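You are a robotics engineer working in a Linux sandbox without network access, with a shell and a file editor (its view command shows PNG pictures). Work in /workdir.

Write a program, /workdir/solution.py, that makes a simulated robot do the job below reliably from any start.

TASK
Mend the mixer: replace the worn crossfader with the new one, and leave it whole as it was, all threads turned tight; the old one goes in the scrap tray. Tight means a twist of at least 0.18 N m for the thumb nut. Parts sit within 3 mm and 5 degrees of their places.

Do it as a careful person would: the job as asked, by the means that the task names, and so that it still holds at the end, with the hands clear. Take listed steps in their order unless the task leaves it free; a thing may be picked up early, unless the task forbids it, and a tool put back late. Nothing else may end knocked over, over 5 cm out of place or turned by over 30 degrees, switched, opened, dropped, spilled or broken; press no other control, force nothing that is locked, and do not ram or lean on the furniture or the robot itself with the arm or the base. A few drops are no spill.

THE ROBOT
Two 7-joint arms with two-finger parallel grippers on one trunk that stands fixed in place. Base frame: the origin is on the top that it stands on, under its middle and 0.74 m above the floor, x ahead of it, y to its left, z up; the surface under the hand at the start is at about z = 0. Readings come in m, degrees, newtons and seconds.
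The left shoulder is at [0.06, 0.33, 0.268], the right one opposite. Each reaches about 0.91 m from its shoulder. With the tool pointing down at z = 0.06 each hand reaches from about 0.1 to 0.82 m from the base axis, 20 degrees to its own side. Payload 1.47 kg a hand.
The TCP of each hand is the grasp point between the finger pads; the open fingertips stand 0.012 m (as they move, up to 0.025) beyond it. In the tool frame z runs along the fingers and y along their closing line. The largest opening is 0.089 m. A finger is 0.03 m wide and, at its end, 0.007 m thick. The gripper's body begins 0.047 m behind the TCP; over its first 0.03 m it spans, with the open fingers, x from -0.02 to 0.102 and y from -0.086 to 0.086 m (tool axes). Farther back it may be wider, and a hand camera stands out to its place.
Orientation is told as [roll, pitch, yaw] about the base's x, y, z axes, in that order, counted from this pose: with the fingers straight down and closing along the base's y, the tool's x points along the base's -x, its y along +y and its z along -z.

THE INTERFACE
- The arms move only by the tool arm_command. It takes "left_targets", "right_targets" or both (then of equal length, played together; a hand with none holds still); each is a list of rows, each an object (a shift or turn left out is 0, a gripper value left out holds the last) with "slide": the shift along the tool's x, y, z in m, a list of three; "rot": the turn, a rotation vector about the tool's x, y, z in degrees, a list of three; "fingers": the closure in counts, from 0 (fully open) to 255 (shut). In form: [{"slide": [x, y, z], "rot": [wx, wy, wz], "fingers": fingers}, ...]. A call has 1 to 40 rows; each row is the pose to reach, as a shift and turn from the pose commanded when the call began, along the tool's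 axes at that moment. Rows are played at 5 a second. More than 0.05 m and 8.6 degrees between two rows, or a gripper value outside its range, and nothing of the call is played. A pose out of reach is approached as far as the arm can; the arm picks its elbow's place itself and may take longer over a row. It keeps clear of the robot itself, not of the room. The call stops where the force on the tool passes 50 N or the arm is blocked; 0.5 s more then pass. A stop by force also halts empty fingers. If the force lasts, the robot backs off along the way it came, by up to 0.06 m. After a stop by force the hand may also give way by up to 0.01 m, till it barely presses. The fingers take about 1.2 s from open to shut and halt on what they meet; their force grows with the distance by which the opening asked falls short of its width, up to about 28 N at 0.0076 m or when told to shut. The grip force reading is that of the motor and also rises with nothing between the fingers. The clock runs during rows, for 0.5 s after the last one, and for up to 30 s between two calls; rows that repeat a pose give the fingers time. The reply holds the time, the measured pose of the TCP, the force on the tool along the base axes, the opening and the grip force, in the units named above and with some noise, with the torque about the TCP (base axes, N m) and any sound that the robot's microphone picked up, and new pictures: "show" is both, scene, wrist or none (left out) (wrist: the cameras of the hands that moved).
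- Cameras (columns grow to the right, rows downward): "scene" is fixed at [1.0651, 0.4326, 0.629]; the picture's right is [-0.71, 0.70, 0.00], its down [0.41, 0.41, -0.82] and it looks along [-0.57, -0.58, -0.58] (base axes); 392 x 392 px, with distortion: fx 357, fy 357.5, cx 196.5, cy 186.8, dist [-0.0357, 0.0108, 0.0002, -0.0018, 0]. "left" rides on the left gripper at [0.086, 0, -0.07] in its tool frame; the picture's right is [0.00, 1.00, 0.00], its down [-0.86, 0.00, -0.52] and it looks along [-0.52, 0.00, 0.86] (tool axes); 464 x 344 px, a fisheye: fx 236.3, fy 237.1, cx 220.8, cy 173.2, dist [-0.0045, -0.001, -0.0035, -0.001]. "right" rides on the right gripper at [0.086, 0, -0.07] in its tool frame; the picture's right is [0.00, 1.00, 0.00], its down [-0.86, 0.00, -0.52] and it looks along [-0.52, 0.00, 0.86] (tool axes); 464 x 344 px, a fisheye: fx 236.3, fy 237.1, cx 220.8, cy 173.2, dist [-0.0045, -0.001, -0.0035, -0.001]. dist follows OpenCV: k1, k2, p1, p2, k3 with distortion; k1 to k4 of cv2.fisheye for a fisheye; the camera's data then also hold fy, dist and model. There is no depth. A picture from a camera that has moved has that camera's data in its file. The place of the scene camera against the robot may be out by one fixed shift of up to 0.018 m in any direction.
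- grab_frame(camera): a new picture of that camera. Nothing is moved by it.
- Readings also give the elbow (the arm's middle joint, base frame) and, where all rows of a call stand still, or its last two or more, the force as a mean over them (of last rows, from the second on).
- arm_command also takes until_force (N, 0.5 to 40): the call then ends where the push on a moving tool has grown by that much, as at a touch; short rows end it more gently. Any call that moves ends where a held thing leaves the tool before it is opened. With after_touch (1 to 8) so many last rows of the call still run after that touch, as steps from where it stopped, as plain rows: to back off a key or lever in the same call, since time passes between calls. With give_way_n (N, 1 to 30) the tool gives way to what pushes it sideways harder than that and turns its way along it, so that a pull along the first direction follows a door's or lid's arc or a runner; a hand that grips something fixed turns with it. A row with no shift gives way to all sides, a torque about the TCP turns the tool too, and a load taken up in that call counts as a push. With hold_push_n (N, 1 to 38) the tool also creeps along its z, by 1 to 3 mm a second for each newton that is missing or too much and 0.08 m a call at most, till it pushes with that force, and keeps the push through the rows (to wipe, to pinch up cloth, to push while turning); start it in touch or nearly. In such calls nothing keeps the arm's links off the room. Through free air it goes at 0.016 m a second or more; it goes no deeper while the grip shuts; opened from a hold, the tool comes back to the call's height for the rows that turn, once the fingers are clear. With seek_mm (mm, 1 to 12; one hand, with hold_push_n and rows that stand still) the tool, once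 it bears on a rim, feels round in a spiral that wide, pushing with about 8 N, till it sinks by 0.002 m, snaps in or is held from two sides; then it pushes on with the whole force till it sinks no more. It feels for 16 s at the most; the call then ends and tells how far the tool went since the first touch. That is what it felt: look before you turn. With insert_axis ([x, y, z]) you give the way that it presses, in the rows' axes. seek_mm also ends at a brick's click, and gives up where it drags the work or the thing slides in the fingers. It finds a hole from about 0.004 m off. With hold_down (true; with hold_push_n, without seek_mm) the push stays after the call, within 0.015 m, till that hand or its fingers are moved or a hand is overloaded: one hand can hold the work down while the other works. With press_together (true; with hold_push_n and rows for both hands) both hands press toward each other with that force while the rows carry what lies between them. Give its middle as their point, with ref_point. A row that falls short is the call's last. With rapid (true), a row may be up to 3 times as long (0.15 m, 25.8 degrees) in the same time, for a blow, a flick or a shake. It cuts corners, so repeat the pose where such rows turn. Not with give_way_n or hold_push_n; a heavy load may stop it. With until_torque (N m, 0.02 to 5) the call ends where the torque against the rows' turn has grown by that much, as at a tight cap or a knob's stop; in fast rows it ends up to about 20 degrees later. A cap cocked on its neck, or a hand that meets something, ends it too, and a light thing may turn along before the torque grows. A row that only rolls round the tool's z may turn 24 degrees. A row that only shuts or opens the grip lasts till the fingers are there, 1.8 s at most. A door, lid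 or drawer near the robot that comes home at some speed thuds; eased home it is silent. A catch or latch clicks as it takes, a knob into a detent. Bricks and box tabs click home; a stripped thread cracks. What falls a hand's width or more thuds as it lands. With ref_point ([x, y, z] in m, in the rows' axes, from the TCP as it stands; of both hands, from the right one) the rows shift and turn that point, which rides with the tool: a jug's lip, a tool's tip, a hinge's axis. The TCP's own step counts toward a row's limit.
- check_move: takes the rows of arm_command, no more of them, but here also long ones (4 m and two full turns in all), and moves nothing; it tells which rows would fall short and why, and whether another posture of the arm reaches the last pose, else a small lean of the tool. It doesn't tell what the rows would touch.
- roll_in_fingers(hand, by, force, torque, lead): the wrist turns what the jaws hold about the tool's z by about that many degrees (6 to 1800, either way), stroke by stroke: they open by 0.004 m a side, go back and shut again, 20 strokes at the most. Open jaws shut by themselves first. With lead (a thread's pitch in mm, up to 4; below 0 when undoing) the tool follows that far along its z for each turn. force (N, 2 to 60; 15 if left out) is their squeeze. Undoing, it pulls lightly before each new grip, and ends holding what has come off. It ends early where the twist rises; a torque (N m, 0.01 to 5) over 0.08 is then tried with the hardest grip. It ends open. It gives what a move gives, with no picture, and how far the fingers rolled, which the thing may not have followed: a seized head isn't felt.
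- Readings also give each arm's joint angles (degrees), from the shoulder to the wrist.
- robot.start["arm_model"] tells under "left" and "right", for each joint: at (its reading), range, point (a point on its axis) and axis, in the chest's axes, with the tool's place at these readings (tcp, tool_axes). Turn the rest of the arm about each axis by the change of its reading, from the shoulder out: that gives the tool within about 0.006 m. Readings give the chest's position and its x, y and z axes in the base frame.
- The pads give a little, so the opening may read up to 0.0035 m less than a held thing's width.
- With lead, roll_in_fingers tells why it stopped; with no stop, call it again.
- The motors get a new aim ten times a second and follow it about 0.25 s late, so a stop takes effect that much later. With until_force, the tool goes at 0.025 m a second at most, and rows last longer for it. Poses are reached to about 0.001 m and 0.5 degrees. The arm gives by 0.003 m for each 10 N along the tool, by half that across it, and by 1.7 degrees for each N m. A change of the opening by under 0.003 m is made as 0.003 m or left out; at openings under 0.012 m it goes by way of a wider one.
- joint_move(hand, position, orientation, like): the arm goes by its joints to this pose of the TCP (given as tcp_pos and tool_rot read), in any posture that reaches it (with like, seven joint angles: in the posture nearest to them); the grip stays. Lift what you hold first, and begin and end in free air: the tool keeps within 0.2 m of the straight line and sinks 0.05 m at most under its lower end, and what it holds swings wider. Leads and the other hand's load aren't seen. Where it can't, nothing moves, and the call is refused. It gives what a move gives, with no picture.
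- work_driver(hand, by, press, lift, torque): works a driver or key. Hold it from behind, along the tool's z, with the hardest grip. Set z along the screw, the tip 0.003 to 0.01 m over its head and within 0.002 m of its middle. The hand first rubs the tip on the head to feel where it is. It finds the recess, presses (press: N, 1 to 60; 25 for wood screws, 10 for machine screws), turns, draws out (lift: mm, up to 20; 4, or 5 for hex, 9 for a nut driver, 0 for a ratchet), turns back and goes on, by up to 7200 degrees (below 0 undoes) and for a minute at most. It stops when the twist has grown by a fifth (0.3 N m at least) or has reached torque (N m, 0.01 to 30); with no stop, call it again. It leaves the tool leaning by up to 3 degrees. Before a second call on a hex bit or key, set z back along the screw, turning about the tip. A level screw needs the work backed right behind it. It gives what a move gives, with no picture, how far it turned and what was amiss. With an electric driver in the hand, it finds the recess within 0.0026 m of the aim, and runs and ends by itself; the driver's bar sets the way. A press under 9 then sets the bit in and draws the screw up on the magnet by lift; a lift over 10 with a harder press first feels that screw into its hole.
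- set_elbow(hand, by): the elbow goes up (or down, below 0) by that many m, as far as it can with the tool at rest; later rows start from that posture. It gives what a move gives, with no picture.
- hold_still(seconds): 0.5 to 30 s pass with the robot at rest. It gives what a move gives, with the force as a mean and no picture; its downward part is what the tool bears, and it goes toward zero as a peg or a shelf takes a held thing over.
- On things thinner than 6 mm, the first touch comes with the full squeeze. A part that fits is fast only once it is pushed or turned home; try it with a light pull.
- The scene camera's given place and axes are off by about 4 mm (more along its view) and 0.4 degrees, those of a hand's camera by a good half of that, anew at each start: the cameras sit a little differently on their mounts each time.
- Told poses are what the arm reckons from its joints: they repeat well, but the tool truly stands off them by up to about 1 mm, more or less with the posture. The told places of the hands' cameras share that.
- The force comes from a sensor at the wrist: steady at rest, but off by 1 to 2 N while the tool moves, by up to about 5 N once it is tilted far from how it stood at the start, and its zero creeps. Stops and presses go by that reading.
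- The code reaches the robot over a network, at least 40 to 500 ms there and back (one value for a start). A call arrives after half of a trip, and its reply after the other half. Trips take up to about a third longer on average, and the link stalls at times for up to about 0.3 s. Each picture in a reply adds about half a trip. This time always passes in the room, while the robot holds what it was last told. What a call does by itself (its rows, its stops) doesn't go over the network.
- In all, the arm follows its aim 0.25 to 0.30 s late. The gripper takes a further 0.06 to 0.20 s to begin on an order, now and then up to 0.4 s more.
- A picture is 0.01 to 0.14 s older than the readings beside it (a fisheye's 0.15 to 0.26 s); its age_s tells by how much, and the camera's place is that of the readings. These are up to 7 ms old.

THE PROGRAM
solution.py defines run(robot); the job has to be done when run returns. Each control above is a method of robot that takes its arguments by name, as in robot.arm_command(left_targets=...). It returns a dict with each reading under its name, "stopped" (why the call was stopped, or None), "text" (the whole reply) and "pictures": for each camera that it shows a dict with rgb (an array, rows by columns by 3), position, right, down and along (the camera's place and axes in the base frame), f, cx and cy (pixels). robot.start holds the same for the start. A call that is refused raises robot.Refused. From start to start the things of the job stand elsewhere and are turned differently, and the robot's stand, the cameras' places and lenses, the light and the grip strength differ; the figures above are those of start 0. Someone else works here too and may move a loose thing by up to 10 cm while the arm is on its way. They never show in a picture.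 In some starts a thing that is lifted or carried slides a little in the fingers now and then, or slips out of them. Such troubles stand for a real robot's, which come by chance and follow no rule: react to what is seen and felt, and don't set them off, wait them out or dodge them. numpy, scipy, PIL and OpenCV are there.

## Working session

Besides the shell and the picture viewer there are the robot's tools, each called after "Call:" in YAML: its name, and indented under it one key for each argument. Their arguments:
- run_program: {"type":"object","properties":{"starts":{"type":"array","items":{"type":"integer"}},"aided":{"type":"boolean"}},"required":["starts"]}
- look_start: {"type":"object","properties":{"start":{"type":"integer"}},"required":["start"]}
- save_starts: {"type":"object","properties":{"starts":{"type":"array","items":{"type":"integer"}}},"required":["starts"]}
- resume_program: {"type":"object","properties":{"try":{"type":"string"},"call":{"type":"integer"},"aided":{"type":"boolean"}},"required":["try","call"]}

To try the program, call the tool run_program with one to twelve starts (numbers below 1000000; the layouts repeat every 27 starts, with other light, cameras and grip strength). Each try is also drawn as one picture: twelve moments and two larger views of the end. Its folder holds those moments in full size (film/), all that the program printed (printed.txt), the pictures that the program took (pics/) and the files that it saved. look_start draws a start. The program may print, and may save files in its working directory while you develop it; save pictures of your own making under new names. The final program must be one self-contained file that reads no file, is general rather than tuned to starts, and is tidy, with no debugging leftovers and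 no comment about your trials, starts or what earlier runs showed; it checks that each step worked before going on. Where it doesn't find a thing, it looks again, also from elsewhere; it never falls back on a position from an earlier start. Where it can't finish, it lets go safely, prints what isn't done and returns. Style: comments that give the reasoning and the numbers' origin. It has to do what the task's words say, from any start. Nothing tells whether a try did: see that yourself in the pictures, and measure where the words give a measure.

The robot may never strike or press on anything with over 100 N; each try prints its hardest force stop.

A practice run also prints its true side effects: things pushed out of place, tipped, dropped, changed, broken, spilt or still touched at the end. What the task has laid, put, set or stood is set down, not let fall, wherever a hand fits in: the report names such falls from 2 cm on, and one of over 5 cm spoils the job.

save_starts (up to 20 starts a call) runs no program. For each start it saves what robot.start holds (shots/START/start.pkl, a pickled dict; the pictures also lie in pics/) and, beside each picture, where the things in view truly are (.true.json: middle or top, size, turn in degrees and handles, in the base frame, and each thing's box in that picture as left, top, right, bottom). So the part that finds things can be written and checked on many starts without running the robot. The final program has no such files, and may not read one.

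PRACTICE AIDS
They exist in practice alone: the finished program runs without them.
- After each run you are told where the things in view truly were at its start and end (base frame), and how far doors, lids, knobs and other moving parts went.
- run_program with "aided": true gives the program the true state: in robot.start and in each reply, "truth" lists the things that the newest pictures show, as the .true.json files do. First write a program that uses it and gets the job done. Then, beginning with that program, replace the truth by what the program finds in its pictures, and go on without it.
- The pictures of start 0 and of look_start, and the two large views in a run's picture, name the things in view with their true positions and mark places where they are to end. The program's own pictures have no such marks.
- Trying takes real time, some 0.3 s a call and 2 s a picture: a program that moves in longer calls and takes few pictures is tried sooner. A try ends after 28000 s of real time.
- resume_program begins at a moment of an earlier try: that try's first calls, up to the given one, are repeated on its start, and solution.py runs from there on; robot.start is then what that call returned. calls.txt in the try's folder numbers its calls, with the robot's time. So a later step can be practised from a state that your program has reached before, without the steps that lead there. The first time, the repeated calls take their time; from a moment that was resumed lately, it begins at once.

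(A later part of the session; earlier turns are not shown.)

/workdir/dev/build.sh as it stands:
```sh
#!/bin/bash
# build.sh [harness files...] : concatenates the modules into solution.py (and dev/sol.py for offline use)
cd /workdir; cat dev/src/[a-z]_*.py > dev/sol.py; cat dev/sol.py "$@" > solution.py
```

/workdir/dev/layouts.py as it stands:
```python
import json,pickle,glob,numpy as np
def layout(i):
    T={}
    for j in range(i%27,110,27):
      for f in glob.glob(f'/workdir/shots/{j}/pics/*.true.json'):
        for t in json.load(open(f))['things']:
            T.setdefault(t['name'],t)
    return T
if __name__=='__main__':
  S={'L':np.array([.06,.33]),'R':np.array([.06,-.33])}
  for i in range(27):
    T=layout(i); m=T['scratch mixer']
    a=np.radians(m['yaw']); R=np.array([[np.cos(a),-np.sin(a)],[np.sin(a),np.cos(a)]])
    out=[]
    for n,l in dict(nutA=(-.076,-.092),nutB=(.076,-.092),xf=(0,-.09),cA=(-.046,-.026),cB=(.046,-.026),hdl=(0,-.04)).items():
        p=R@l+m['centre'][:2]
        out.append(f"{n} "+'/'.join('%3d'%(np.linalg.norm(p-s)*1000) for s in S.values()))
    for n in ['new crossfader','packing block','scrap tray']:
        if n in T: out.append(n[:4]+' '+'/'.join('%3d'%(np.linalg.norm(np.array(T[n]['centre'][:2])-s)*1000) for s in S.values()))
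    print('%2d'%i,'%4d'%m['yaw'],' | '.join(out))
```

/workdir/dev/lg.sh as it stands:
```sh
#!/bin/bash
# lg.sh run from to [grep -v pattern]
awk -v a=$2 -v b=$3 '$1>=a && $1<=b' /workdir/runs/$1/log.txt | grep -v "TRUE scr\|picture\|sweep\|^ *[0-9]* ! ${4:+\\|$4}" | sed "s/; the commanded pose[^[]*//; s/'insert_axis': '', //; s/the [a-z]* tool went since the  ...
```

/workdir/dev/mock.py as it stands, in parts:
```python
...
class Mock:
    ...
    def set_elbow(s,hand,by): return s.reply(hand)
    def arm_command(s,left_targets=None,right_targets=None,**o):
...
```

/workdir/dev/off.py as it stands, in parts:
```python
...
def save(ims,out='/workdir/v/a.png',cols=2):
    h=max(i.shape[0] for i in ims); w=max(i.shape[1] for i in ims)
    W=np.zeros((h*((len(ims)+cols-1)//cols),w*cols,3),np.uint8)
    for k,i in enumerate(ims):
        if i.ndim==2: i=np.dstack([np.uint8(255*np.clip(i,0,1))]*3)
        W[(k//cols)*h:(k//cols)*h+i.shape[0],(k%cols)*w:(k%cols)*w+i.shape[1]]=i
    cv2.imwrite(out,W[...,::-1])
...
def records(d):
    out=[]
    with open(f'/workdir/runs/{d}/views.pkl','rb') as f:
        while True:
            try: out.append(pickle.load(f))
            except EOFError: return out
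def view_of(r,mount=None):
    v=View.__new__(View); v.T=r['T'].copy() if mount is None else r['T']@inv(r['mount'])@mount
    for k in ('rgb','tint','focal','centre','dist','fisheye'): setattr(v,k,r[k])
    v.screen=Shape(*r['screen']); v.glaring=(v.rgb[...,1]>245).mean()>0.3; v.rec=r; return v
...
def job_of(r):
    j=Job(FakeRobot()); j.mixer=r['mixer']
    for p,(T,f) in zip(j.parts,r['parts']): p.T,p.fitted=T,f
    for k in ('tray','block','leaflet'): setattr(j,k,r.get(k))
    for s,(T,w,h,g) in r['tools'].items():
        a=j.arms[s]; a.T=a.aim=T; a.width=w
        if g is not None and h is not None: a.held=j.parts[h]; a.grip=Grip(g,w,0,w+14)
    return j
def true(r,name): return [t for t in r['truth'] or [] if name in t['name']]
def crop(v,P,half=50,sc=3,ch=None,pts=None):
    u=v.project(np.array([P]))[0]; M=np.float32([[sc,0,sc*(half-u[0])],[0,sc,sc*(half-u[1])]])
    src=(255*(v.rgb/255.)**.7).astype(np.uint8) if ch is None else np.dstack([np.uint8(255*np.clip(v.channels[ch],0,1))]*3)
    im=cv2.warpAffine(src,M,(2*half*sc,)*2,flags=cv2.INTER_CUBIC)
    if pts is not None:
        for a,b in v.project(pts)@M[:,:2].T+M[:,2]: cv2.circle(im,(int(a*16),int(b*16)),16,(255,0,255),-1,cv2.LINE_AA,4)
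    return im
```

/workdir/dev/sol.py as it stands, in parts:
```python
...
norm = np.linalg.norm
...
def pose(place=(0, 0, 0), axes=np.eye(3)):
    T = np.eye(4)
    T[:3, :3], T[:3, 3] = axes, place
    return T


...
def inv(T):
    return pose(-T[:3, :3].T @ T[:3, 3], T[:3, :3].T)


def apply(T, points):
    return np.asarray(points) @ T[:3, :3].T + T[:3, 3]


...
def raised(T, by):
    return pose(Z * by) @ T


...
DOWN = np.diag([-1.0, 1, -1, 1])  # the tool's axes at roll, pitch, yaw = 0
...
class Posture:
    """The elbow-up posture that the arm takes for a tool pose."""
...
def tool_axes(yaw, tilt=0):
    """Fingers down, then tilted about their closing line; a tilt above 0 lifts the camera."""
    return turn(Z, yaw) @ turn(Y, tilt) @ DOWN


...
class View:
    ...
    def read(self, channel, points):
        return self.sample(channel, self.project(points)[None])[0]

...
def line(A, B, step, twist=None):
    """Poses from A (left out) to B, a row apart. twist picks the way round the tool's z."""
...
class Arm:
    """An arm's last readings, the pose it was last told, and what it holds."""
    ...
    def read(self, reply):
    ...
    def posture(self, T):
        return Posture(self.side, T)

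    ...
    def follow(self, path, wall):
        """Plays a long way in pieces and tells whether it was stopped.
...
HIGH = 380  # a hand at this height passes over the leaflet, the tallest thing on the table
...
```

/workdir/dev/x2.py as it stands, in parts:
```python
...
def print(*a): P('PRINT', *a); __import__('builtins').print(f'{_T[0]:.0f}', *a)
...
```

```bash
cd /workdir; W=175 dev/lg.sh 025_start61 668 690 "TRUE\|view " | head -20; echo ......; W=175 dev/lg.sh 025_start61 1070 1143 "view " | cut -c1-170 | head -80
```

```text
 668 #398 l 6r (637.5 387.9 75.5) (-19 31 -131) F(0.3 0.7 -1.8) Tz 0.02 w36.3 j7 88 
 670 #399 l 4r (632.3 403.8 75.2) (-17 11 -155) F(0.4 0.6 -1.1) Tz 0.01 w36.3 j7 46 
 671 #400 l 2r (628.9 410.1 75.8) (-11 4 -167) F(0.3 0.1 -0.9) Tz 0.00 w36.3 j7 23 
 672 #401 l 2r (626.9 418.5 75.5) (-4 1 179) F(0.4 0.3 -1.1) Tz 0.00 w36.3 j7 1 
 673 #402 l 1r (625.6 421.7 75.7) (0 0 172) F(0.4 0.7 -1.2) Tz -0.02 w36.3 j7 -10 EL392 
 673 recognise channel fader cap 0 starts 0.00 None
 673 recognise channel fader cap 24 starts 1.09 (647.8 418.1 8.5) yaw 173.0
 676 #404 l 2r (629.4 425.5 75.8) (-0 0 157) F(0.4 0.4 -1.0) Tz 0.00 w36.3 j7 -24 EL399 
 677 #405 l 2r (633.9 428.8 75.3) (-0 0 142) F(0.3 0.4 -0.8) Tz 0.00 w36.3 j7 -39 EL406 
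 678 #406 l 2r (638.7 431.0 75.5) (-0 0 127) F(0.3 0.3 -0.9) Tz 0.00 w36.3 j7 -53 EL413 
 680 #407 l 2r (644.1 429.1 80.9) (-1 -0 114) F(0.4 0.4 -1.0) Tz 0.00 w36.3 j7 -64 EL415 row 2: the arm was blocked (forearm on something outside)[('the left forearm leant on 
 680 > recover
 681 #408 l 1r (644.1 429.5 80.4) (-1 -0 115) F(0.3 0.3 -0.9) Tz 0.00 w50.4 j7 -63 EL415 [('the left forearm leant on something, up to 18 N', ''), ('hardest press of base, tru
 683 #409 l 3r (644.2 430.5 109.3) (-1 -0 115) F(0.4 0.3 -1.1) Tz 0.00 w50.4 j7 -64 EL412 [('the left forearm leant on something, up to 18 N', ''), ('hardest press of base, tr
 683 PRINT Trying again: the left hand did not get where it was sent
 683 > put_aside channel fader cap
 683 > fetch channel fader cap
 683 > find channel fader cap left (649.9 419.2 28.1) yaw -7.5 up (0.00 0.00 -1.00)
 684 #410 l set_elbow (644.1 430.6 109.3) (-1 -0 115) F(0.3 0.3 -1.0) Tz 0.00 w50.4 j7 -65 EL406 {'by': (0.006488990790381706)} 
 686 #411 l 2r (638.3 428.4 109.6) (-0 -0 132) F(0.6 0.3 -0.8) Tz 0.00 w50.4 j7 -50 EL399 
......
1070 #676 l 7r (649.6 410.3 27.7) (0 -0 163) F(0.3 -0.6 -1.0) Tz -0.01 w31.3 j7 -17 EL398 {'until_force': 6} 
1072 #677 l 1r (649.7 410.3 28.0) (0 0 163) F(0.3 -0.6 -0.9) Tz -0.01 w16.8 j7 -17 EL398 
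1072 grasped grip(w17 (-17.0 0.4 0.0) z(1.00 0.00 -0.00))
1074 #678 l 3r (650.0 410.7 52.6) (0 0 163) F(0.3 -0.6 -1.0) Tz -0.02 w16.8 j7 -17 EL396 
1074 > park left function
1074 > set_down left (570.0 430.0 11.0) yaw 12.6 up (-1.00 0.00 0.00)
1082 #679 l 2r (629.8 414.9 52.7) (0 0 148) F(0.4 -0.5 -1.1) Tz -0.01 w16.8 j7 -31 EL402 
1083 #680 l 2r (609.5 420.9 53.4) (0 0 133) F(0.4 -0.8 -1.5) Tz 0.00 w16.8 j7 -46 EL408 
1084 #681 l 2r (589.7 425.5 53.0) (0 -0 118) F(0.1 -0.1 -0.8) Tz -0.01 w16.8 j7 -61 EL413 
1085 #682 l 2r (575.5 425.0 52.7) (0 0 106) F(0.3 -0.6 -1.2) Tz -0.01 w16.8 j7 -71 EL416 row 2: the arm was blocked (forearm on something outside)[('the left forearm lean
1085 > recover
1087 #683 l 4r (576.3 426.3 83.3) (0 -0 107) F(0.3 -0.5 -1.3) Tz -0.01 w16.8 j7 -73 EL408 [('the left forearm leant on something, up to 13 N', ''), ('hardest press of bas
1087 PRINT Trying again: the left hand did not get where it was sent
1087 > put_aside channel fader cap
1087 > park left
1087 > set_down left (580.0 430.0 11.0) yaw 61.7 up (-1.00 0.00 0.00)
1089 #684 l 2r (577.5 428.3 82.6) (0 -0 121) F(0.3 -0.6 -1.1) Tz -0.01 w16.8 j7 -60 EL404 
1090 #685 l 2r (579.1 429.8 83.1) (-0 0 137) F(0.4 -0.5 -0.7) Tz 0.01 w16.8 j7 -45 EL399 
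1092 #686 l 2r (580.0 431.2 83.2) (0 0 152) F(0.2 -0.6 -1.1) Tz -0.01 w16.8 j7 -32 EL395 
1093 #687 l 2r (579.8 431.2 68.4) (0 0 152) F(0.2 -0.6 -1.0) Tz 0.00 w16.8 j7 -31 EL398 
1094 #688 l 1r (580.2 431.3 53.6) (0 0 152) F(0.2 -0.6 -0.9) Tz -0.01 w16.8 j7 -31 EL400 
1097 #689 l 13r (580.6 431.6 28.2) (0 0 152) F(0.3 -0.5 -0.7) Tz -0.01 w16.8 j7 -30 EL405 {'until_force': 3.5} row 10: TOUCH
1098 #690 l 1r (579.9 430.9 28.0) (0 0 152) F(0.3 -0.7 -1.1) Tz 0.00 w31.3 j7 -30 EL405 
1100 #691 l 3r (579.3 430.7 58.2) (0 0 152) F(0.2 -0.4 -1.1) Tz -0.01 w31.3 j7 -31 EL399 
1100 > find channel fader cap left
1101 #692 l 2r (579.4 431.0 68.2) (0 0 152) F(0.2 -0.5 -1.2) Tz -0.01 w31.3 j7 -31 EL397 
1102 #693 l 1r (574.3 434.4 67.6) (0 0 152) F(0.5 -0.6 -1.1) Tz -0.02 w31.3 j7 -32 EL397 
1102 recognise channel fader cap 1 starts 0.79 (580.2 431.3 11.0) yaw 63.1 up (-1.00 -0.00 0.00)
1102 TRUE channel fader cap (581 431 11) 62.0 90
1102 TRUE channel fader cap (619 72 86) 131.0 0
1102 recognise channel fader cap 49 starts 0.79 (580.2 431.3 11.0) yaw 63.1 up (-1.00 -0.00 0.00)
1102 TRUE channel fader cap (581 431 11) 62.0 90
1102 TRUE channel fader cap (619 72 86) 131.0 0
1105 #695 l 2r (576.0 434.8 68.6) (-0 0 136) F(0.3 -0.6 -1.1) Tz 0.00 w31.3 j7 -46 EL402 
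1107 #696 l 2r (577.4 434.8 67.8) (-0 -0 121) F(0.2 -0.6 -1.2) Tz -0.01 w31.3 j7 -60 EL407 
1108 #697 l 2r (578.9 435.5 68.2) (-0 -0 105) F(0.2 -0.6 -1.1) Tz -0.01 w31.3 j7 -74 EL413 
1109 #698 l 2r (581.6 432.5 71.4) (-0 -0 94) F(0.4 -0.4 -1.2) Tz -0.02 w31.3 j7 -85 EL415 row 2: the arm was blocked (forearm on something outside)[('the left forearm lea
1109 > recover
1111 #699 l 1r (580.5 432.6 70.7) (-0 -0 94) F(0.5 -0.4 -1.1) Tz -0.01 w45.1 j7 -85 EL415 [('the left forearm leant on something, up to 14 N', ''), ('hardest press of bas
1112 #700 l 3r (579.6 432.1 99.7) (-1 -0 94) F(0.4 -0.5 -1.1) Tz -0.01 w45.1 j7 -86 EL407 [('the left forearm leant on something, up to 5 N', ''), ('hardest press of base
1112 PRINT Trying again: the left hand did not get where it was sent
1112 > find channel fader cap left
1114 #701 l 2r (509.2 437.4 99.9) (-1 -0 94) F(-0.3 -0.2 -1.2) Tz 0.00 w45.1 j7 -93 
1115 #702 l 2r (509.5 437.5 99.8) (-0 -0 94) F(0.2 -0.6 -1.1) Tz -0.01 w45.1 j7 -93 
1115 recognise channel fader cap 1 starts 0.87 (581.4 431.7 11.0) yaw 59.1 up (-1.00 -0.00 0.00)
1115 TRUE channel fader cap (581 431 11) 62.0 90
1115 TRUE channel fader cap (619 72 86) 131.0 0
1115 recognise channel fader cap 25 starts 0.87 (581.4 431.7 11.0) yaw 59.1 up (-1.00 -0.00 0.00)
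1115 TRUE channel fader cap (581 431 11) 62.0 90
1115 TRUE channel fader cap (619 72 86) 131.0 0
1118 #704 l 2r (477.2 417.9 160.6) (-6 4 83) F(0.1 -0.9 -1.4) Tz 0.00 w45.1 j7 -120 
1119 #705 l 3r (490.0 416.2 174.5) (-5 5 100) F(0.3 -0.4 -1.3) Tz 0.00 w45.1 j7 -102 
1121 #706 l 3r (509.6 412.7 195.0) (-2 6 125) F(0.3 -0.8 -1.5) Tz 0.01 w45.1 j7 -74 
1122 #707 l 2r (522.1 411.0 209.1) (-1 6 142) F(0.3 -0.3 -1.4) Tz 0.00 w45.1 j7 -55 
1123 #708 l 2r (535.9 408.4 221.9) (1 7 158) F(0.2 -0.2 -1.4) Tz -0.01 w45.1 j7 -37 
1125 #709 l 2r (547.6 407.1 235.3) (2 6 175) F(0.1 -0.3 -1.5) Tz 0.01 w45.1 j7 -18 
1126 #710 l 2r (561.0 405.4 249.7) (4 6 -169) F(0.2 -0.3 -1.4) Tz 0.00 w45.1 j7 1 
1127 #711 l 2r (574.1 402.9 263.4) (5 5 -152) F(0.3 -0.3 -1.3) Tz 0.00 w45.1 j7 20 
1128 #712 l 2r (586.5 401.1 276.4) (6 4 -135) F(0.2 0.1 -1.3) Tz -0.02 w45.1 j7 38 
1130 #713 l 2r (599.4 399.3 291.0) (7 2 -119) F(0.1 -0.2 -1.5) Tz 0.00 w45.1 j7 57 
1131 #714 l 2r (612.4 397.4 304.6) (7 1 -102) F(0.1 -0.3 -1.3) Tz 0.00 w45.1 j7 75 
1132 #715 l 2r (625.1 395.2 317.2) (7 -1 -86) F(0.3 -0.3 -1.4) Tz -0.01 w45.1 j7 93 
1133 #716 l 2r (638.4 393.5 331.9) (7 -3 -69) F(0.4 -0.2 -1.8) Tz 0.00 w45.1 j7 110 
1135 #717 l 2r (651.1 391.6 344.8) (6 -4 -53) F(0.1 -0.3 -1.3) Tz -0.01 w45.1 j7 127 
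1136 #718 l 2r (663.6 389.4 359.1) (5 -6 -36) F(0.3 0.0 -1.2) Tz -0.02 w45.1 j7 144 
1138 #719 l 2r (651.1 390.5 320.9) (4 -6 -35) F(0.1 -0.4 -1.3) Tz 0.00 w45.1 j7 144 
1139 #720 l 2r (627.3 390.9 246.1) (2 -7 -32) F(0.3 -0.1 -1.4) Tz 0.00 w45.1 j7 145 
1140 #721 l 2r (603.5 391.3 171.3) (-1 -8 -30) F(0.2 -0.3 -1.1) Tz 0.00 w45.1 j7 144 
1142 #722 l 2r (591.0 391.2 133.4) (-2 -8 -28) F(0.1 -0.3 -1.2) Tz 0.00 w45.1 j7 145 
1143 #723 l 2r (586.7 429.2 67.0) (-0 0 -30) F(0.2 -0.6 -1.3) Tz -0.01 w45.1 j7 149 EL404 
1143 recognise channel fader cap 49 starts 0.76 (580.9 431.2 11.0) yaw 59.7 up (-1.00 -0.00 0.00)
1143 TRUE channel fader cap (581 431 11) 62.0 90
1143 TRUE channel fader cap (619 72 86) 131.0 0
1143 PRINT DRILL channel f tilt 90 off 0 338s
1143 > put_aside thumb nut
1143 > unscrew thumb nut
1143 > grasp_nut thumb nut
1143 > locate_mixer left (747.4 27.0 107.1) yaw -79.3 up (0.41 0.00 -0.91)
```

```bash
cd /workdir; W=175 dev/lg.sh 025_start69 40 85 "TRUE\|view " | head -50
```

```text
 40 #22 l 10r (645.2 83.3 201.5) (0 0 82) F(-0.1 0.2 0.2) Tz 0.00 w88.8 j7 -73 
 40 mixer (598.1 94.9 0.0) yaw 72.9 share 0.82 n 561 (-1.1 1.3 2.0)(-0.26 -0.05 -0.02)
 40 > calibrate right
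 44 #24 l 10r (567.5 232.0 380.3) (0 0 115) F(-0.4 0.0 0.2) Tz 0.00 w88.8 j7 -54 
 46 #25 l 8r (479.8 500.0 380.1) (0 -0 180) F(0.1 0.1 0.0) Tz 0.01 w88.8 j7 -21 
 50 #26 r 10r (557.5 -109.9 379.7) (-5 10 -100) F(-0.1 0.1 -0.1) Tz -0.02 w88.8 j7 -49 
 51 #27 r set_elbow (557.1 -110.0 380.0) (-5 10 -100) F(-0.1 -0.1 -0.3) Tz -0.02 w88.8 j7 -54 {'by': (0.010644459199642598)} 
 53 #28 r 9r (617.7 29.8 281.4) (-0 15 -75) F(0.0 0.3 -0.3) Tz -0.02 w88.8 j7 -53 
 53 > recover
 54 #29 r 1r (617.8 29.3 281.7) (-0 15 -75) F(0.0 0.1 -0.2) Tz -0.01 w88.8 j7 -53 
 55 #30 r 3r (617.8 27.6 287.9) (0 15 -75) F(0.1 -0.1 -0.3) Tz -0.01 w88.8 j7 -53 
 55 #31 r 2r (617.6 25.0 292.0) (0 15 -75) F(0.2 -0.1 -0.4) Tz -0.02 w88.8 j7 -53 
 56 #32 r 2r (617.7 24.2 295.5) (1 15 -75) F(0.1 -0.1 -0.6) Tz -0.02 w88.8 j7 -53 
 56 PRINT Trying again: the right hand did not get where it was sent
 56 > survey
 58 #33 l 1r (479.3 500.9 379.6) (0 -0 180) F(-0.2 -0.2 0.1) Tz 0.00 w88.8 j7 -22 
 59 #34 l 3r (479.1 419.8 379.4) (0 -0 180) F(0.2 -0.1 -0.1) Tz 0.00 w88.8 j7 -11 
 60 #35 r 3r (618.1 23.8 298.6) (1 15 -76) F(0.0 -0.1 -0.7) Tz -0.03 w88.8 j7 -53 
 61 #36 r 3r (616.8 23.1 301.6) (1 15 -75) F(0.0 0.0 -0.4) Tz -0.01 w88.8 j7 -53 
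 62 #37 l 3r (569.3 361.0 380.0) (0 22 170) F(1.3 0.0 0.2) Tz -0.03 w88.8 j7 -17 
 63 #39 r set_elbow (616.8 23.0 301.4) (1 15 -76) F(0.0 0.1 -0.6) Tz -0.01 w88.8 j7 -53 {'by': (0.06222323725387673)} 
 64 #40 r 10r (602.9 12.6 346.9) (1 15 -76) F(0.1 0.1 -0.5) Tz -0.01 w88.8 j7 -54 
 64 > recover
 64 PRINT Trying again: the right hand did not get where it was sent
 64 > survey
 65 #41 l 1r (569.3 360.2 380.1) (0 22 170) F(0.9 0.1 0.3) Tz -0.02 w88.8 j7 -17 
 66 #42 l 1r (569.3 360.2 380.1) (0 22 170) F(0.9 -0.2 0.4) Tz -0.01 w88.8 j7 -17 
 67 #43 r 1r (602.9 12.5 348.6) (1 15 -75) F(0.4 0.2 -0.6) Tz 0.00 w88.8 j7 -54 
 68 #44 r 1r (602.5 11.5 350.9) (1 16 -75) F(0.1 -0.1 -0.4) Tz -0.03 w88.8 j7 -54 
 69 #46 r set_elbow (602.5 11.5 350.9) (1 16 -75) F(0.3 -0.3 -0.4) Tz -0.01 w88.8 j7 -54 {'by': (0.050387128874514533)} 
 70 #47 r 10r (600.3 8.6 360.5) (1 16 -76) F(0.1 -0.2 -0.2) Tz -0.02 w88.8 j7 -54 
 70 > recover
 70 PRINT Trying again: the right hand did not get where it was sent
 70 > survey
 70 #48 l 1r (569.3 360.3 380.1) (0 22 170) F(0.9 0.0 0.3) Tz -0.02 w88.8 j7 -17 
 71 #49 l 1r (569.3 360.3 380.2) (0 22 170) F(1.0 -0.1 0.1) Tz -0.02 w88.8 j7 -17 
 72 #50 r 1r (601.0 6.9 364.4) (1 16 -76) F(-0.1 0.1 -0.4) Tz -0.01 w88.8 j7 -54 
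 73 #51 r 1r (599.5 7.4 367.5) (1 16 -76) F(-0.1 0.1 -0.2) Tz -0.02 w88.8 j7 -54 
 74 #53 r set_elbow (599.8 7.2 367.4) (1 16 -76) F(-0.1 0.2 -0.2) Tz -0.03 w88.8 j7 -54 {'by': (0.04667022470847331)} 
 75 #54 r 10r (600.1 6.1 371.1) (1 16 -76) F(0.0 0.3 -0.6) Tz -0.01 w88.8 j7 -53 
 75 > recover
 75 PRINT Trying again: the right hand did not get where it was sent
 75 > survey
 76 #55 l 1r (569.3 360.2 380.2) (0 22 170) F(1.0 -0.1 0.4) Tz -0.02 w88.8 j7 -17 
 76 #56 l 1r (569.3 360.3 380.1) (0 22 170) F(0.9 0.0 0.4) Tz -0.01 w88.8 j7 -17 
 77 #57 r 1r (599.4 5.3 373.8) (1 16 -76) F(0.2 0.1 -0.6) Tz -0.02 w88.8 j7 -53 
 78 #58 r 1r (599.5 5.1 376.0) (1 16 -76) F(0.1 0.0 -0.6) Tz -0.01 w88.8 j7 -54 
 79 #60 r set_elbow (599.5 5.1 375.9) (1 16 -76) F(0.0 0.0 -0.4) Tz -0.01 w88.8 j7 -54 {'by': (0.04378053296284088)} 
 82 #61 r 10r (579.0 -237.8 378.9) (3 16 -138) F(0.0 0.0 -0.1) Tz 0.03 w88.8 j7 -6 EL-476 
 83 #62 r set_elbow (579.7 -237.8 378.9) (3 16 -138) F(0.1 0.0 -0.3) Tz 0.02 w88.8 j7 -28 {'by': (0.05512866267140044)} 
```

```bash
cd /workdir; dev/build.sh; cat > v/t16.py <<'E'
import sys; sys.path.insert(0,'/workdir/dev')
from off import *
def T_(p,r): return pose(p,Rotation.from_euler('xyz',r,degrees=True).as_matrix())@DOWN
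for side,p,r in [('left',(644,429,81),(-1,0,114)),('left',(625.6,421.7,75.7),(0,0,172)),('left',(581,432,71),(0,0,94)),('right',(557.5,-109.9,379.7),(-5,10,-100)),('right',(617.7,29.8,281.4),(0,15,-75)),('right',(602.9,12.6,346.9),(1,15,-76)),('right',(599.5,5.1,376),(1,16,-76)),('right',(620,35,200),(0,15,-75))]:
    P=Posture(side,T_(p,r)); print(side,p,'stretch %.0f spin %.0f bend %.0f'%(P.stretch,P.spin,P.bend),'elbow',P.elbow.round(),'wrist',P.wrist.round())
E
python3 v/t16.py; ls runs/025_start69; grep -n "" runs/025_start69/calls.txt | sed -n 26,32p | cut -c1-400; grep -c "leant" runs/02[0-5]*/log.txt | grep -v ":0"
```

```text
left (644, 429, 81) stretch 516 spin -75 bend 49 elbow [258. 363. 488.] wrist [565. 415. 327.]
left (625.6, 421.7, 75.7) stretch 500 spin -17 bend 48 elbow [249. 361. 496.] wrist [551. 410. 323.]
left (581, 432, 71) stretch 458 spin -97 bend 43 elbow [222. 362. 516.] wrist [506. 417. 318.]
right (557.5, -109.9, 379.7) stretch 583 spin 62 bend 90 elbow [ 176. -290.  539.] wrist [ 499. -180.  621.]
right (617.7, 29.8, 281.4) stretch 623 spin 79 bend 83 elbow [ 258. -226.  464.] wrist [566. -65. 516.]
right (602.9, 12.6, 346.9) stretch 628 spin 77 bend 89 elbow [ 245. -236.  481.] wrist [546. -84. 580.]
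right (599.5, 5.1, 376) stretch 636 spin 76 bend 94 elbow [ 250. -238.  478.] wrist [544. -96. 607.]
right (620, 35, 200) stretch 600 spin 82 bend 70 elbow [ 259. -223.  462.] wrist [567. -57. 436.]
calls.txt
film
film.png
log.txt
pics
printed.txt
solution.py
views.pkl
26:26 49.5 s arm_command
27:27 50.6 s set_elbow
28:28 53.0 s arm_command
29:29 53.8 s arm_command
30:30 54.6 s arm_command
31:31 55.4 s arm_command
32:32 56.4 s arm_command
runs/021_start73/log.txt:1
runs/022_start61/log.txt:5
runs/025_start61/log.txt:11
```

```bash
cd /workdir; cat > dev/x6.py <<'E'


def run(robot):
    def show(tag, r):
        print(tag, np.round(np.multiply(r['right_tcp_pos'], 1000)), r['right_tool_rot'], r['right_joint angles'], np.round(np.multiply(r['right_elbow'], 1000)), r.get('stopped'), r.get('text', '')[:0])
    arm = Arm(robot, 'right'); show('start', robot.start)
    P = arm.posture(arm.T); print('model', P.stretch, P.elbow.round())
    rows = arm.rows([raised(arm.T, -20 * k) for k in range(1, 5)])
    print(robot.check_move(right_targets=rows)['text'][:400])
    r = robot.arm_command(right_targets=rows); show('down', r); print(r['text'][:300])
    r = robot.set_elbow(hand='right', by=0.1); show('elbow', r); print(r['text'][:300])
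    r = robot.set_elbow(hand='right', by=0.1); show('elbow', r); print(r['text'][:300])
E
dev/build.sh dev/x6.py
```

```text
(no output)
```

Call:
resume_program:
  try: "025_start69"
  call: 28
  aided: true

```text
start 69: the program ran to its end; ended at 57 s after 4 calls; force stops 0; side effects: none; picture: runs/026_start69/film.png
truly, at the start (base frame, m): scratch mixer middle [0.598, 0.094, 0.045], turned 73.0 degrees; fader plate middle [0.657, 0.076, 0.085], turned 73.0 degrees; new crossfader middle [0.797, -0.139, 0.009], turned -12.0 degrees; thumb nut middle [0.664, -0.005, 0.082], turned 73.0 degrees; thumb nut middle [0.708, 0.14, 0.082], turned 73.0 degrees; channel fader cap middle [0.61, 0.043, 0.086], turned 73.0 degrees; channel fader cap middle [0.637, 0.131, 0.086], turned 73.0 degrees; crossfader cap middle [0.684, 0.068, 0.086], turned 73.0 degrees; scrap top [0.55, -0.21, 0.004], turned 90.0 degrees; leaflet middle [0.297, 0.121, 0.133], turned 94.0 degrees; scrap tray middle [0.55, -0.21, 0.015], turned 90.0 degrees; packing block middle [0.7, -0.19, 0.007], turned 90.0 degrees
truly, at the end (base frame, m): scratch mixer middle [0.598, 0.094, 0.045], turned 73.0 degrees; fader plate middle [0.657, 0.076, 0.085], turned 73.0 degrees; new crossfader middle [0.797, -0.139, 0.009], turned -12.0 degrees; thumb nut middle [0.664, -0.005, 0.082], turned 73.0 degrees; thumb nut middle [0.708, 0.14, 0.082], turned 73.0 degrees; channel fader cap middle [0.61, 0.043, 0.086], turned 73.0 degrees; channel fader cap middle [0.637, 0.131, 0.086], turned 73.0 degrees; crossfader cap middle [0.684, 0.068, 0.086], turned 73.0 degrees; worn crossfader middle [0.684, 0.068, 0.063], turned 73.0 degrees; scrap top [0.55, -0.21, 0.004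], turned 90.0 degrees; packing block middle [0.7, -0.19, 0.007], turned 90.0 degrees; scrap tray middle [0.55, -0.21, 0.015], turned 90.0 degrees; leaflet middle [0.297, 0.121, 0.133], turned 94.0 degrees
start [618.  30. 281.] [-0.1, 15.1, -75.1] [175.8, -62.2, -95.1, 52.8, -52.2, 93.8, -52.9] [ 325. -297.  400.] None 
model 622.9446736470477 [ 259. -226.  464.]
every row is in reach
down [618.  29. 202.] [-0.1, 15.1, -75.2] [168.8, -67.2, -96.3, 66.8, -55.0, 83.7, -50.1] [ 337. -332.  376.] None 
time: 54.6
left_tcp_pos: [0.4802, 0.4993, 0.3798]
left_tool_rot: [0.1, -0.3, 179.8]
left_wrist_force: [-0.1, -0.2, 0.0]
left_ft_torque: [0.03, 0.0, 0.01]
left_gripper_width: 0.0888
left_finger_force: 0.1
left_joint angles: [-7.2, -4.0, -14.0, 96.2, -1.0, 87.9, -21.3]
left_elbow: [0.0891, 0.3461, 0.5
elbow [618.  30. 202.] [0.0, 15.2, -75.1] [175.1, -50.8, -123.1, 69.0, -27.9, 72.4, -60.4] [ 308. -307.  431.] None 
time: 55.9
left_tcp_pos: [0.4803, 0.4992, 0.3798]
left_tool_rot: [0.1, -0.3, 179.8]
left_wrist_force: [0.2, 0.1, 0.1]
left_ft_torque: [-0.01, 0.02, 0.01]
left_gripper_width: 0.0888
left_finger_force: 0.0
left_joint angles: [-7.2, -3.9, -14.0, 96.2, -1.0, 87.9, -21.3]
left_elbow: [0.0891, 0.3461, 0.5
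elbow [618.  30. 202.] [-0.1, 15.1, -75.1] [175.2, -50.9, -123.0, 68.9, -28.0, 72.5, -60.4] [ 308. -307.  431.] None 
time: 56.8
left_tcp_pos: [0.4802, 0.4993, 0.3798]
left_tool_rot: [0.1, -0.3, 179.8]
left_wrist_force: [0.2, 0.1, -0.3]
left_ft_torque: [-0.01, 0.02, 0.0]
left_gripper_width: 0.0888
left_finger_force: 0.1
left_joint angles: [-7.2, -4.0, -14.0, 96.2, -1.0, 87.9, -21.3]
left_elbow: [0.0891, 0.3461, 0.5
```

```bash
cd /workdir; cat > dev/x6.py <<'E'


def run(robot):
    def show(tag, r):
        print(tag, r['time'], np.round(np.multiply(r['right_tcp_pos'], 1000)), r['right_tool_rot'], r['right_joint angles'], np.round(np.multiply(r['right_elbow'], 1000)), r.get('stopped'))
        return r
    class Px:
        start = robot.start
        def __getattr__(s, n):
            def f(**k):
                Px.last = getattr(robot, n)(**k); return Px.last
            return f
    arm = Arm(Px(), 'right'); show('start', robot.start)
    print([(j['range']) for j in robot.start['arm_model']['right']['joints']] if 'arm_model' in robot.start and 'joints' in robot.start['arm_model']['right'] else str(robot.start.get('arm_model'))[:600])
    rest = pose((480, -500, HIGH)) @ tool_axes(180)
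    arm.follow(line(arm.aim, raised(rest, 0), 42, -79), 900); r = show('rest', Px.last)
    j = r['right_joint angles']
    r = robot.joint_move(hand='right', position=r['right_tcp_pos'], orientation=r['right_tool_rot'], like=[-20, 0, 0, *j[3:]]); show('jm', r); print(r['text'][-300:])
    arm.read(r); arm.aim = arm.T
    arm.follow(line(arm.aim, pose((620, 35, 290)) @ tool_axes(-75, 15), 42), 900); r = show('across', Px.last); print(arm.posture(arm.T).elbow.round())
    arm.follow(line(arm.aim, pose((640, -430, 280)) @ tool_axes(-110, 0), 42), 900); r = show('out', Px.last); print(arm.posture(arm.T).elbow.round())
    r = robot.set_elbow(hand='right', by=0.05); show('elbow', r)
    j = r['right_joint angles']
    r = robot.joint_move(hand='right', position=r['right_tcp_pos'], orientation=r['right_tool_rot'], like=[-10, j[1], 0, *j[3:]]); show('jm', r)
    arm.read(r); arm.aim = arm.T
    arm.follow(line(arm.aim, pose((250, -200, 300)) @ tool_axes(180, 0), 42), 900); r = show('near', Px.last); print(arm.posture(arm.T).elbow.round())
    arm.follow(line(arm.aim, pose((300, -500, 300)) @ tool_axes(120, 0), 42), 900); r = show('near', Px.last); print(arm.posture(arm.T).elbow.round())
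    arm.follow(line(arm.aim, pose((640, -200, 280)) @ tool_axes(180, 0), 42), 900); r = show('out', Px.last); print(arm.posture(arm.T).elbow.round())
E
dev/build.sh dev/x6.py
```

```text
(no output)
```

Call:
resume_program:
  try: "025_start69"
  call: 28
  aided: true

```text
start 69: the program ran to its end; ended at 95 s after 21 calls; force stops 0; side effects: none; picture: runs/027_start69/film.png
truly, at the start (base frame, m): scratch mixer middle [0.598, 0.094, 0.045], turned 73.0 degrees; fader plate middle [0.657, 0.076, 0.085], turned 73.0 degrees; new crossfader middle [0.797, -0.139, 0.009], turned -12.0 degrees; thumb nut middle [0.664, -0.005, 0.082], turned 73.0 degrees; thumb nut middle [0.708, 0.14, 0.082], turned 73.0 degrees; channel fader cap middle [0.61, 0.043, 0.086], turned 73.0 degrees; channel fader cap middle [0.637, 0.131, 0.086], turned 73.0 degrees; crossfader cap middle [0.684, 0.068, 0.086], turned 73.0 degrees; scrap top [0.55, -0.21, 0.004], turned 90.0 degrees; leaflet middle [0.297, 0.121, 0.133], turned 94.0 degrees; scrap tray middle [0.55, -0.21, 0.015], turned 90.0 degrees; packing block middle [0.7, -0.19, 0.007], turned 90.0 degrees
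truly, at the end (base frame, m): scratch mixer middle [0.598, 0.094, 0.045], turned 73.0 degrees; fader plate middle [0.657, 0.076, 0.085], turned 73.0 degrees; new crossfader middle [0.797, -0.139, 0.009], turned -12.0 degrees; thumb nut middle [0.664, -0.005, 0.082], turned 73.0 degrees; thumb nut middle [0.708, 0.14, 0.082], turned 73.0 degrees; channel fader cap middle [0.61, 0.043, 0.086], turned 73.0 degrees; channel fader cap middle [0.637, 0.131, 0.086], turned 73.0 degrees; crossfader cap middle [0.684, 0.068, 0.086], turned 73.0 degrees; worn crossfader middle [0.684, 0.068, 0.063], turned 73.0 degrees; scrap top [0.55, -0.21, 0.004], turned 90.0 degrees; packing block middle [0.7, -0.19, 0.007], turned 90.0 degrees; scrap tray middle [0.55, -0.21, 0.015], turned 90.0 degrees
start 53.0 [618.  30. 281.] [-0.1, 15.1, -75.1] [175.8, -62.2, -95.1, 52.8, -52.2, 93.8, -52.9] [ 325. -297.  400.] None
{'left': {'at': [52.15, -30.04, -17.72, 125.67, -8.87, 83.31, -142.22], 'range': [[-175.0, 175.0], [-116.0, 118.0], [-175.0, 175.0], [-3.0, 181.0], [-175.0, 175.0], [-95.0, 178.0], [-175.0, 175.0]], 'point': [[0.06, 0.33, 0.0], [0.06, 0.33, 0.0], [-0.03, 0.4458, 0.2537], [0.0092, 0.4214, 0.2787], [0.2925, 0.2172, 0.3146], [0.2925, 0.2172, 0.3146], [0.3526, 0.1707, 0.2175]], 'axis': [[0.0, 0.0, -1.0], [0.7897, 0.6135, 0.0], [0.3071, -0.3953, -0.8657], [0.5906, 0.7925, -0.1523], [-0.7853, 0.6079, 0.1174], [0.6122, 0.7907, 0.0007], [0.0003, -0.0012, 1.0]], 'slides': [False, False, False, False, F
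rest 60.8 [ 547. -242.  332.] [5.7, -5.0, 54.5] [150.5, -93.9, -33.4, 88.5, -89.9, 141.0, -175.3] [ 331. -450.  292.] None
jm 67.2 [ 547. -242.  332.] [5.7, -5.1, 54.3] [-31.5, 92.6, 144.2, 88.6, -87.4, 138.7, -175.1] [ 327. -458.  297.] None
-0.1]
right_ft_torque: [0.03, 0.04, 0.0]
right_gripper_width: 0.0888
right_finger_force: 0.1
right_joint angles: [-31.5, 92.6, 144.2, 88.6, -87.4, 138.7, -175.1]
right_elbow: [0.3269, -0.4581, 0.297]
chest position: [0.0001, 0.0, 0.268]
chest axes: [[1.0, 0.0, 0.0], [0.0, 1.0, 0.0], [0.0, 0.0, 1.0]]
across 75.0 [619.  35. 289.] [-0.4, 14.8, -75.1] [15.6, 42.9, 25.2, 50.5, -2.8, 84.8, -70.8] [ 280. -245.  450.] None
[ 265. -221.  454.]
out 78.6 [ 641. -430.  280.] [0.1, 0.0, -109.6] [-16.4, 23.1, 8.8, 78.4, -3.5, 78.7, -78.0] [ 218. -368.  517.] None
[ 220. -357.  518.]
elbow 79.5 [ 641. -430.  280.] [0.1, -0.1, -109.7] [-16.3, 23.0, 8.7, 78.5, -3.6, 78.7, -77.9] [ 218. -368.  517.] None
jm 80.4 [ 641. -430.  280.] [0.1, -0.1, -109.7] [-12.7, 22.9, 3.9, 78.4, -1.7, 78.7, -79.0] [ 219. -362.  518.] None
near 86.0 [ 250. -200.  300.] [0.0, -0.2, 179.9] [18.7, -51.6, 10.0, 144.6, 7.9, 86.7, 24.5] [-130. -385.  491.] None
[ -99. -439.  495.]
near 90.0 [ 300. -499.  300.] [0.1, 0.0, 119.9] [-14.7, -38.4, -15.1, 137.3, -9.6, 80.3, 35.1] [ -81. -307.  529.] None
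[ -49. -253.  534.]
out 95.1 [ 640. -200.  280.] [0.1, 0.1, 180.0] [9.6, 24.0, 4.2, 76.7, -1.8, 79.3, 13.8] [ 224. -298.  514.] None
[ 223. -293.  514.]
```

```bash
cd /workdir; grep -h "DRILL\|Trying\|INJECT" runs/025_start72/log.txt | cut -c1-110 | uniq -f1 | sed -n 1,40p; W=150 dev/lg.sh 025_start72 700 835 "#\|TRUE thumb\|TRUE cross" | head -60
```

```text
 143 PRINT INJECT drop crossfader cap [605. 312. 122.]
 197 PRINT DRILL crossfade tilt 0 off 1 67s
 210 PRINT INJECT drop crossfader cap [642. 216. 119.]
 249 PRINT DRILL crossfade tilt 0 off 2 52s
 276 PRINT Trying again: no free way for the right hand
 330 PRINT Trying again: the crossfader cap is not to be found
 405 PRINT Trying again: no hand can get at the crossfader cap
 487 PRINT Trying again: the crossfader cap is not to be found
 550 PRINT Trying again: the crossfader cap slipped from the fingers
 621 PRINT DRILL FAIL crossfader cap the crossfader cap is not to be found
 695 PRINT INJECT drop channel fader cap [587. 163. 125.]
 830 PRINT Trying again: the channel fader cap is not to be found
1364 PRINT DRILL FAIL channel fader cap the channel fader cap is not to be found
1488 PRINT INJECT drop thumb nut [618.  30. 121.]
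1546 PRINT DRILL thumb nut tilt 0 off 1 69s
1572 PRINT Trying again: the thumb nut slipped from the fingers
1595 PRINT INJECT drop thumb nut [628.  46. 112.]
1644 PRINT Trying again: the fingers did not close on the thumb nut
1709 PRINT DRILL thumb nut tilt 0 off 0 163s
1719 PRINT INJECT drop thumb nut [630.  46. 113.]
1779 PRINT Trying again: the thumb nut is not to be found
1875 PRINT DRILL thumb nut tilt 0 off 2 166s
 710 > put_aside channel fader cap
 710 > fetch channel fader cap
 710 > find channel fader cap left (585.3 153.4 103.1) yaw -99.4 up (0.00 0.00 -1.00)
 714 view 94 left
 714 recognise channel fader cap 0 starts 0.00 None
 714 TRUE channel fader cap (587 152 86) 177.0 90
 714 TRUE channel fader cap (609 220 86) 80.0 0
 714 recognise channel fader cap 48 starts 0.42 (549.8 127.8 83.5) yaw 80.7 up (0.00 0.00 -1.00)
 714 TRUE channel fader cap (587 152 86) 177.0 90
 714 TRUE channel fader cap (609 220 86) 80.0 0
 717 view 95 left
 717 recognise channel fader cap 48 starts 0.30 (543.0 148.7 82.0) yaw -6.4 up (0.00 -1.00 -0.00)
 717 TRUE channel fader cap (587 152 86) 177.0 90
 717 TRUE channel fader cap (609 220 86) 80.0 0
 724 view 96 left
 728 view 97 left
 728 recognise channel fader cap 0 starts 0.00 None
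 728 TRUE channel fader cap (587 152 86) 177.0 90
 728 TRUE channel fader cap (609 220 86) 80.0 0
 728 recognise channel fader cap 48 starts 0.45 (540.1 247.5 82.0) yaw 170.0 up (0.00 1.00 0.00)
 728 TRUE channel fader cap (587 152 86) 177.0 90
 728 TRUE channel fader cap (609 220 86) 80.0 0
 737 view 98 left
 737 recognise channel fader cap 48 starts 0.42 (500.4 254.2 83.5) yaw -11.5 up (0.00 0.00 -1.00)
 737 TRUE channel fader cap (587 152 86) 177.0 90
 737 TRUE channel fader cap (609 220 86) 80.0 0
 747 view 99 left
 747 recognise channel fader cap 0 starts 0.00 None
 747 TRUE channel fader cap (587 152 86) 177.0 90
 747 TRUE channel fader cap (609 220 86) 80.0 0
 747 recognise channel fader cap 48 starts 0.67 (545.9 240.1 82.0) yaw 84.8 up (0.00 1.00 0.00)
 747 TRUE channel fader cap (587 152 86) 177.0 90
 747 TRUE channel fader cap (609 220 86) 80.0 0
 756 view 100 left
 756 recognise channel fader cap 48 starts 0.47 (515.8 185.9 83.5) yaw -9.5 up (0.00 0.00 -1.00)
 756 TRUE channel fader cap (587 152 86) 177.0 90
 756 TRUE channel fader cap (609 220 86) 80.0 0
 766 view 101 left
 766 recognise channel fader cap 0 starts 0.00 None
 766 TRUE channel fader cap (587 152 86) 177.0 90
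 766 TRUE channel fader cap (609 220 86) 80.0 0
 766 recognise channel fader cap 48 starts 0.58 (483.6 252.5 82.0) yaw 71.1 up (0.00 1.00 0.00)
 766 TRUE channel fader cap (587 152 86) 177.0 90
 766 TRUE channel fader cap (609 220 86) 80.0 0
 775 view 102 left
 775 recognise channel fader cap 48 starts 0.44 (469.9 236.9 83.5) yaw 85.4 up (0.00 0.00 -1.00)
 775 TRUE channel fader cap (587 152 86) 177.0 90
 775 TRUE channel fader cap (609 220 86) 80.0 0
 775 > overview
 786 view 103 left
 789 view 104 right
 789 view 105 scene
 798 view 106 right
 798 recognise channel fader cap 0 starts 0.00 None
 798 TRUE channel fader cap (587 152 86) 177.0 90
 798 TRUE channel fader cap (609 220 86) 80.0 0
 798 recognise channel fader cap 48 starts 0.39 (864.3 -193.1 7.0) yaw 42.7 up (0.00 1.00 0.00)
 798 TRUE channel fader cap (587 152 86) 177.0 90
 798 TRUE channel fader cap (609 220 86) 80.0 0
 811 view 107 left
```

```bash
cd /workdir; cat > v/t17.py <<'E'
import sys; sys.path.insert(0,'/workdir/dev')
from off import *
ims=[]
for spec in sys.argv[1:]:
    run,t0,name,ch=spec.split(':'); R=records(run)
    k=[i for i,r in enumerate(R) if r['t']>=float(t0) and r['cam']!='scene'][0]; r=R[k]; v=view_of(r); j=job_of(r)
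    tt=true(r,name); seats=[(j.mixer@p.seat)[:3,3] for p in j.parts]
    tt=sorted(tt,key=lambda t:-min(norm(np.multiply(t['centre'],1000)-s) for s in seats)); P=np.multiply(tt[0]['centre'],1000)
    print(run,k,r['t'],P.round(),apply(inv(j.mixer),P).round(),tt[0]['tilt'])
    ims+=[crop(v,P,70,2),crop(v,P,70,2,ch),crop(v,P,70,2,'light')]
save(ims,cols=3)
E
grep -h "INJECT" runs/025_start74/log.txt runs/025_start80/log.txt | cut -c1-100; python3 v/t17.py "025_start72:713:channel:black" "025_start74:1120:channel:black" "025_start80:470:channel:black"
```

```text
 150 PRINT INJECT drop crossfader cap [624.  66. 116.]
 240 PRINT INJECT drop crossfader cap [604.  20. 112.]
 811 PRINT INJECT drop channel fader cap [672. 318. 133.]
1015 PRINT INJECT drop channel fader cap [670. 429. 117.]
1150 PRINT INJECT drop channel fader cap [621. 148. 112.]
1566 PRINT INJECT drop thumb nut [606.  44. 118.]
 150 PRINT INJECT drop crossfader cap [636.  94. 130.]
 224 PRINT INJECT drop crossfader cap [575.  75. 111.]
 298 PRINT INJECT drop crossfader cap [640.  96. 126.]
 460 PRINT INJECT drop channel fader cap [543. 414. 111.]
 774 PRINT INJECT drop channel fader cap [584. 267. 109.]
1444 PRINT INJECT drop thumb nut [505.  42. 115.]
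1503 PRINT INJECT drop thumb nut [562.  50. 129.]
1704 PRINT INJECT drop thumb nut [619. -72. 114.]
025_start72 94 714.0 [587. 152.  86.] [-24. -17.  86.] 90
025_start74 139 1134.7 [681. 480.   9.] [224. 214.   9.] 0
025_start80 36 480.5 [584. 462.   7.] [150. 246.   7.] 90
```

```bash
cd /workdir; python3 v/t17.py "025_start72:713:channel:black" "025_start74:1158:channel:black" "025_start80:785:channel:black"; W=150 dev/lg.sh 025_start74 1150 1290 "#\|TRUE thumb\|TRUE cross\|view \|TRUE chan" | head -24;  W=150 dev/lg.sh 025_start80 460 565 "#\|TRUE thumb\|TRUE cross\|view \|TRUE chan" | head -30
```

```text
025_start72 94 714.0 [587. 152.  86.] [-24. -17.  86.] 90
025_start74 141 1158.7 [622. 149.  83.] [-27. -10.  83.] 0
025_start80 76 790.1 [590. 248.  82.] [29. 70. 82.] 90
1150 PRINT INJECT drop channel fader cap [621. 148. 112.]
1153 > recover
1156 > put_aside channel fader cap
1156 > fetch channel fader cap
1156 > find channel fader cap left (620.7 147.9 103.1) yaw 22.5 up (0.00 0.00 -1.00)
1159 recognise channel fader cap 0 starts 0.00 None
1159 recognise channel fader cap 48 starts 0.00 None
1167 recognise channel fader cap 0 starts 0.00 None
1167 recognise channel fader cap 24 starts 0.47 (658.2 274.8 86.0) yaw -144.5 up (1.00 -0.00 -0.00)
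1173 recognise channel fader cap 48 starts 0.34 (609.6 293.6 82.0) yaw 53.4 up (-0.00 1.00 0.00)
1179 recognise channel fader cap 0 starts 0.00 None
1179 recognise channel fader cap 48 starts 0.00 None
1193 recognise channel fader cap 0 starts 0.00 None
1193 recognise channel fader cap 48 starts 0.41 (578.5 -34.6 11.0) yaw 111.0 up (-1.00 0.00 0.00)
1199 recognise channel fader cap 48 starts 0.64 (637.0 12.9 11.0) yaw -17.4 up (-1.00 -0.00 0.00)
1199 > recover
1204 PRINT Trying again: no hand can get at the channel fader cap
1204 > put_aside channel fader cap
1204 > fetch channel fader cap
1204 > find channel fader cap left None
1220 recognise channel fader cap 1 starts 0.00 None
1220 recognise channel fader cap 49 starts 0.65 (596.9 -32.4 7.0) yaw -4.4 up (0.00 1.00 0.00)
1227 recognise channel fader cap 49 starts 0.44 (594.4 -32.2 11.0) yaw -174.6 up (1.00 -0.00 -0.00)
1236 recognise channel fader cap 1 starts 0.00 None
 460 PRINT INJECT drop channel fader cap [543. 414. 111.]
 464 > recover
 477 > put_aside channel fader cap
 477 > fetch channel fader cap
 477 > find channel fader cap left (542.3 414.2 28.1) yaw 35.3 up (0.00 0.00 -1.00)
 480 recognise channel fader cap 0 starts 0.00 None
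 480 recognise channel fader cap 48 starts 0.50 (582.3 459.1 11.0) yaw 64.3 up (-1.00 -0.00 0.00)
 489 recognise channel fader cap 48 starts 0.39 (584.7 462.0 7.0) yaw 57.2 up (0.00 1.00 0.00)
 500 recognise channel fader cap 0 starts 0.00 None
 500 recognise channel fader cap 48 starts 0.55 (583.4 461.7 7.0) yaw 62.2 up (0.00 1.00 0.00)
 507 recognise channel fader cap 48 starts 0.54 (584.1 462.6 8.5) yaw 65.5 up (0.00 0.00 -1.00)
 516 recognise channel fader cap 0 starts 0.00 None
 516 recognise channel fader cap 0 starts 0.00 None
 518 recognise channel fader cap 0 starts 0.00 None
 518 recognise channel fader cap 0 starts 0.00 None
 518 > overview
 539 recognise channel fader cap 0 starts 0.00 None
 539 recognise channel fader cap 24 starts 0.42 (723.1 82.6 8.5) yaw 33.8 up (0.00 0.00 -1.00)
 548 recognise channel fader cap 48 starts 0.53 (722.6 82.1 8.5) yaw 33.6 up (0.00 0.00 -1.00)
 554 recognise channel fader cap 0 starts 0.00 None
 554 recognise channel fader cap 48 starts 0.00 None
 557 recognise channel fader cap 0 starts 0.00 None
 557 recognise channel fader cap 24 starts 0.00 None
 557 > recover
 561 PRINT Trying again: the channel fader cap is not to be found
 561 > put_aside channel fader cap
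 561 > fetch channel fader cap
 561 > find channel fader cap left (542.3 414.2 28.1) yaw 35.3 up (0.00 0.00 -1.00)
 565 recognise channel fader cap 0 starts 0.00 None
 565 recognise channel fader cap 48 starts 0.50 (584.2 461.5 7.0) yaw 59.0 up (0.00 1.00 0.00)
```

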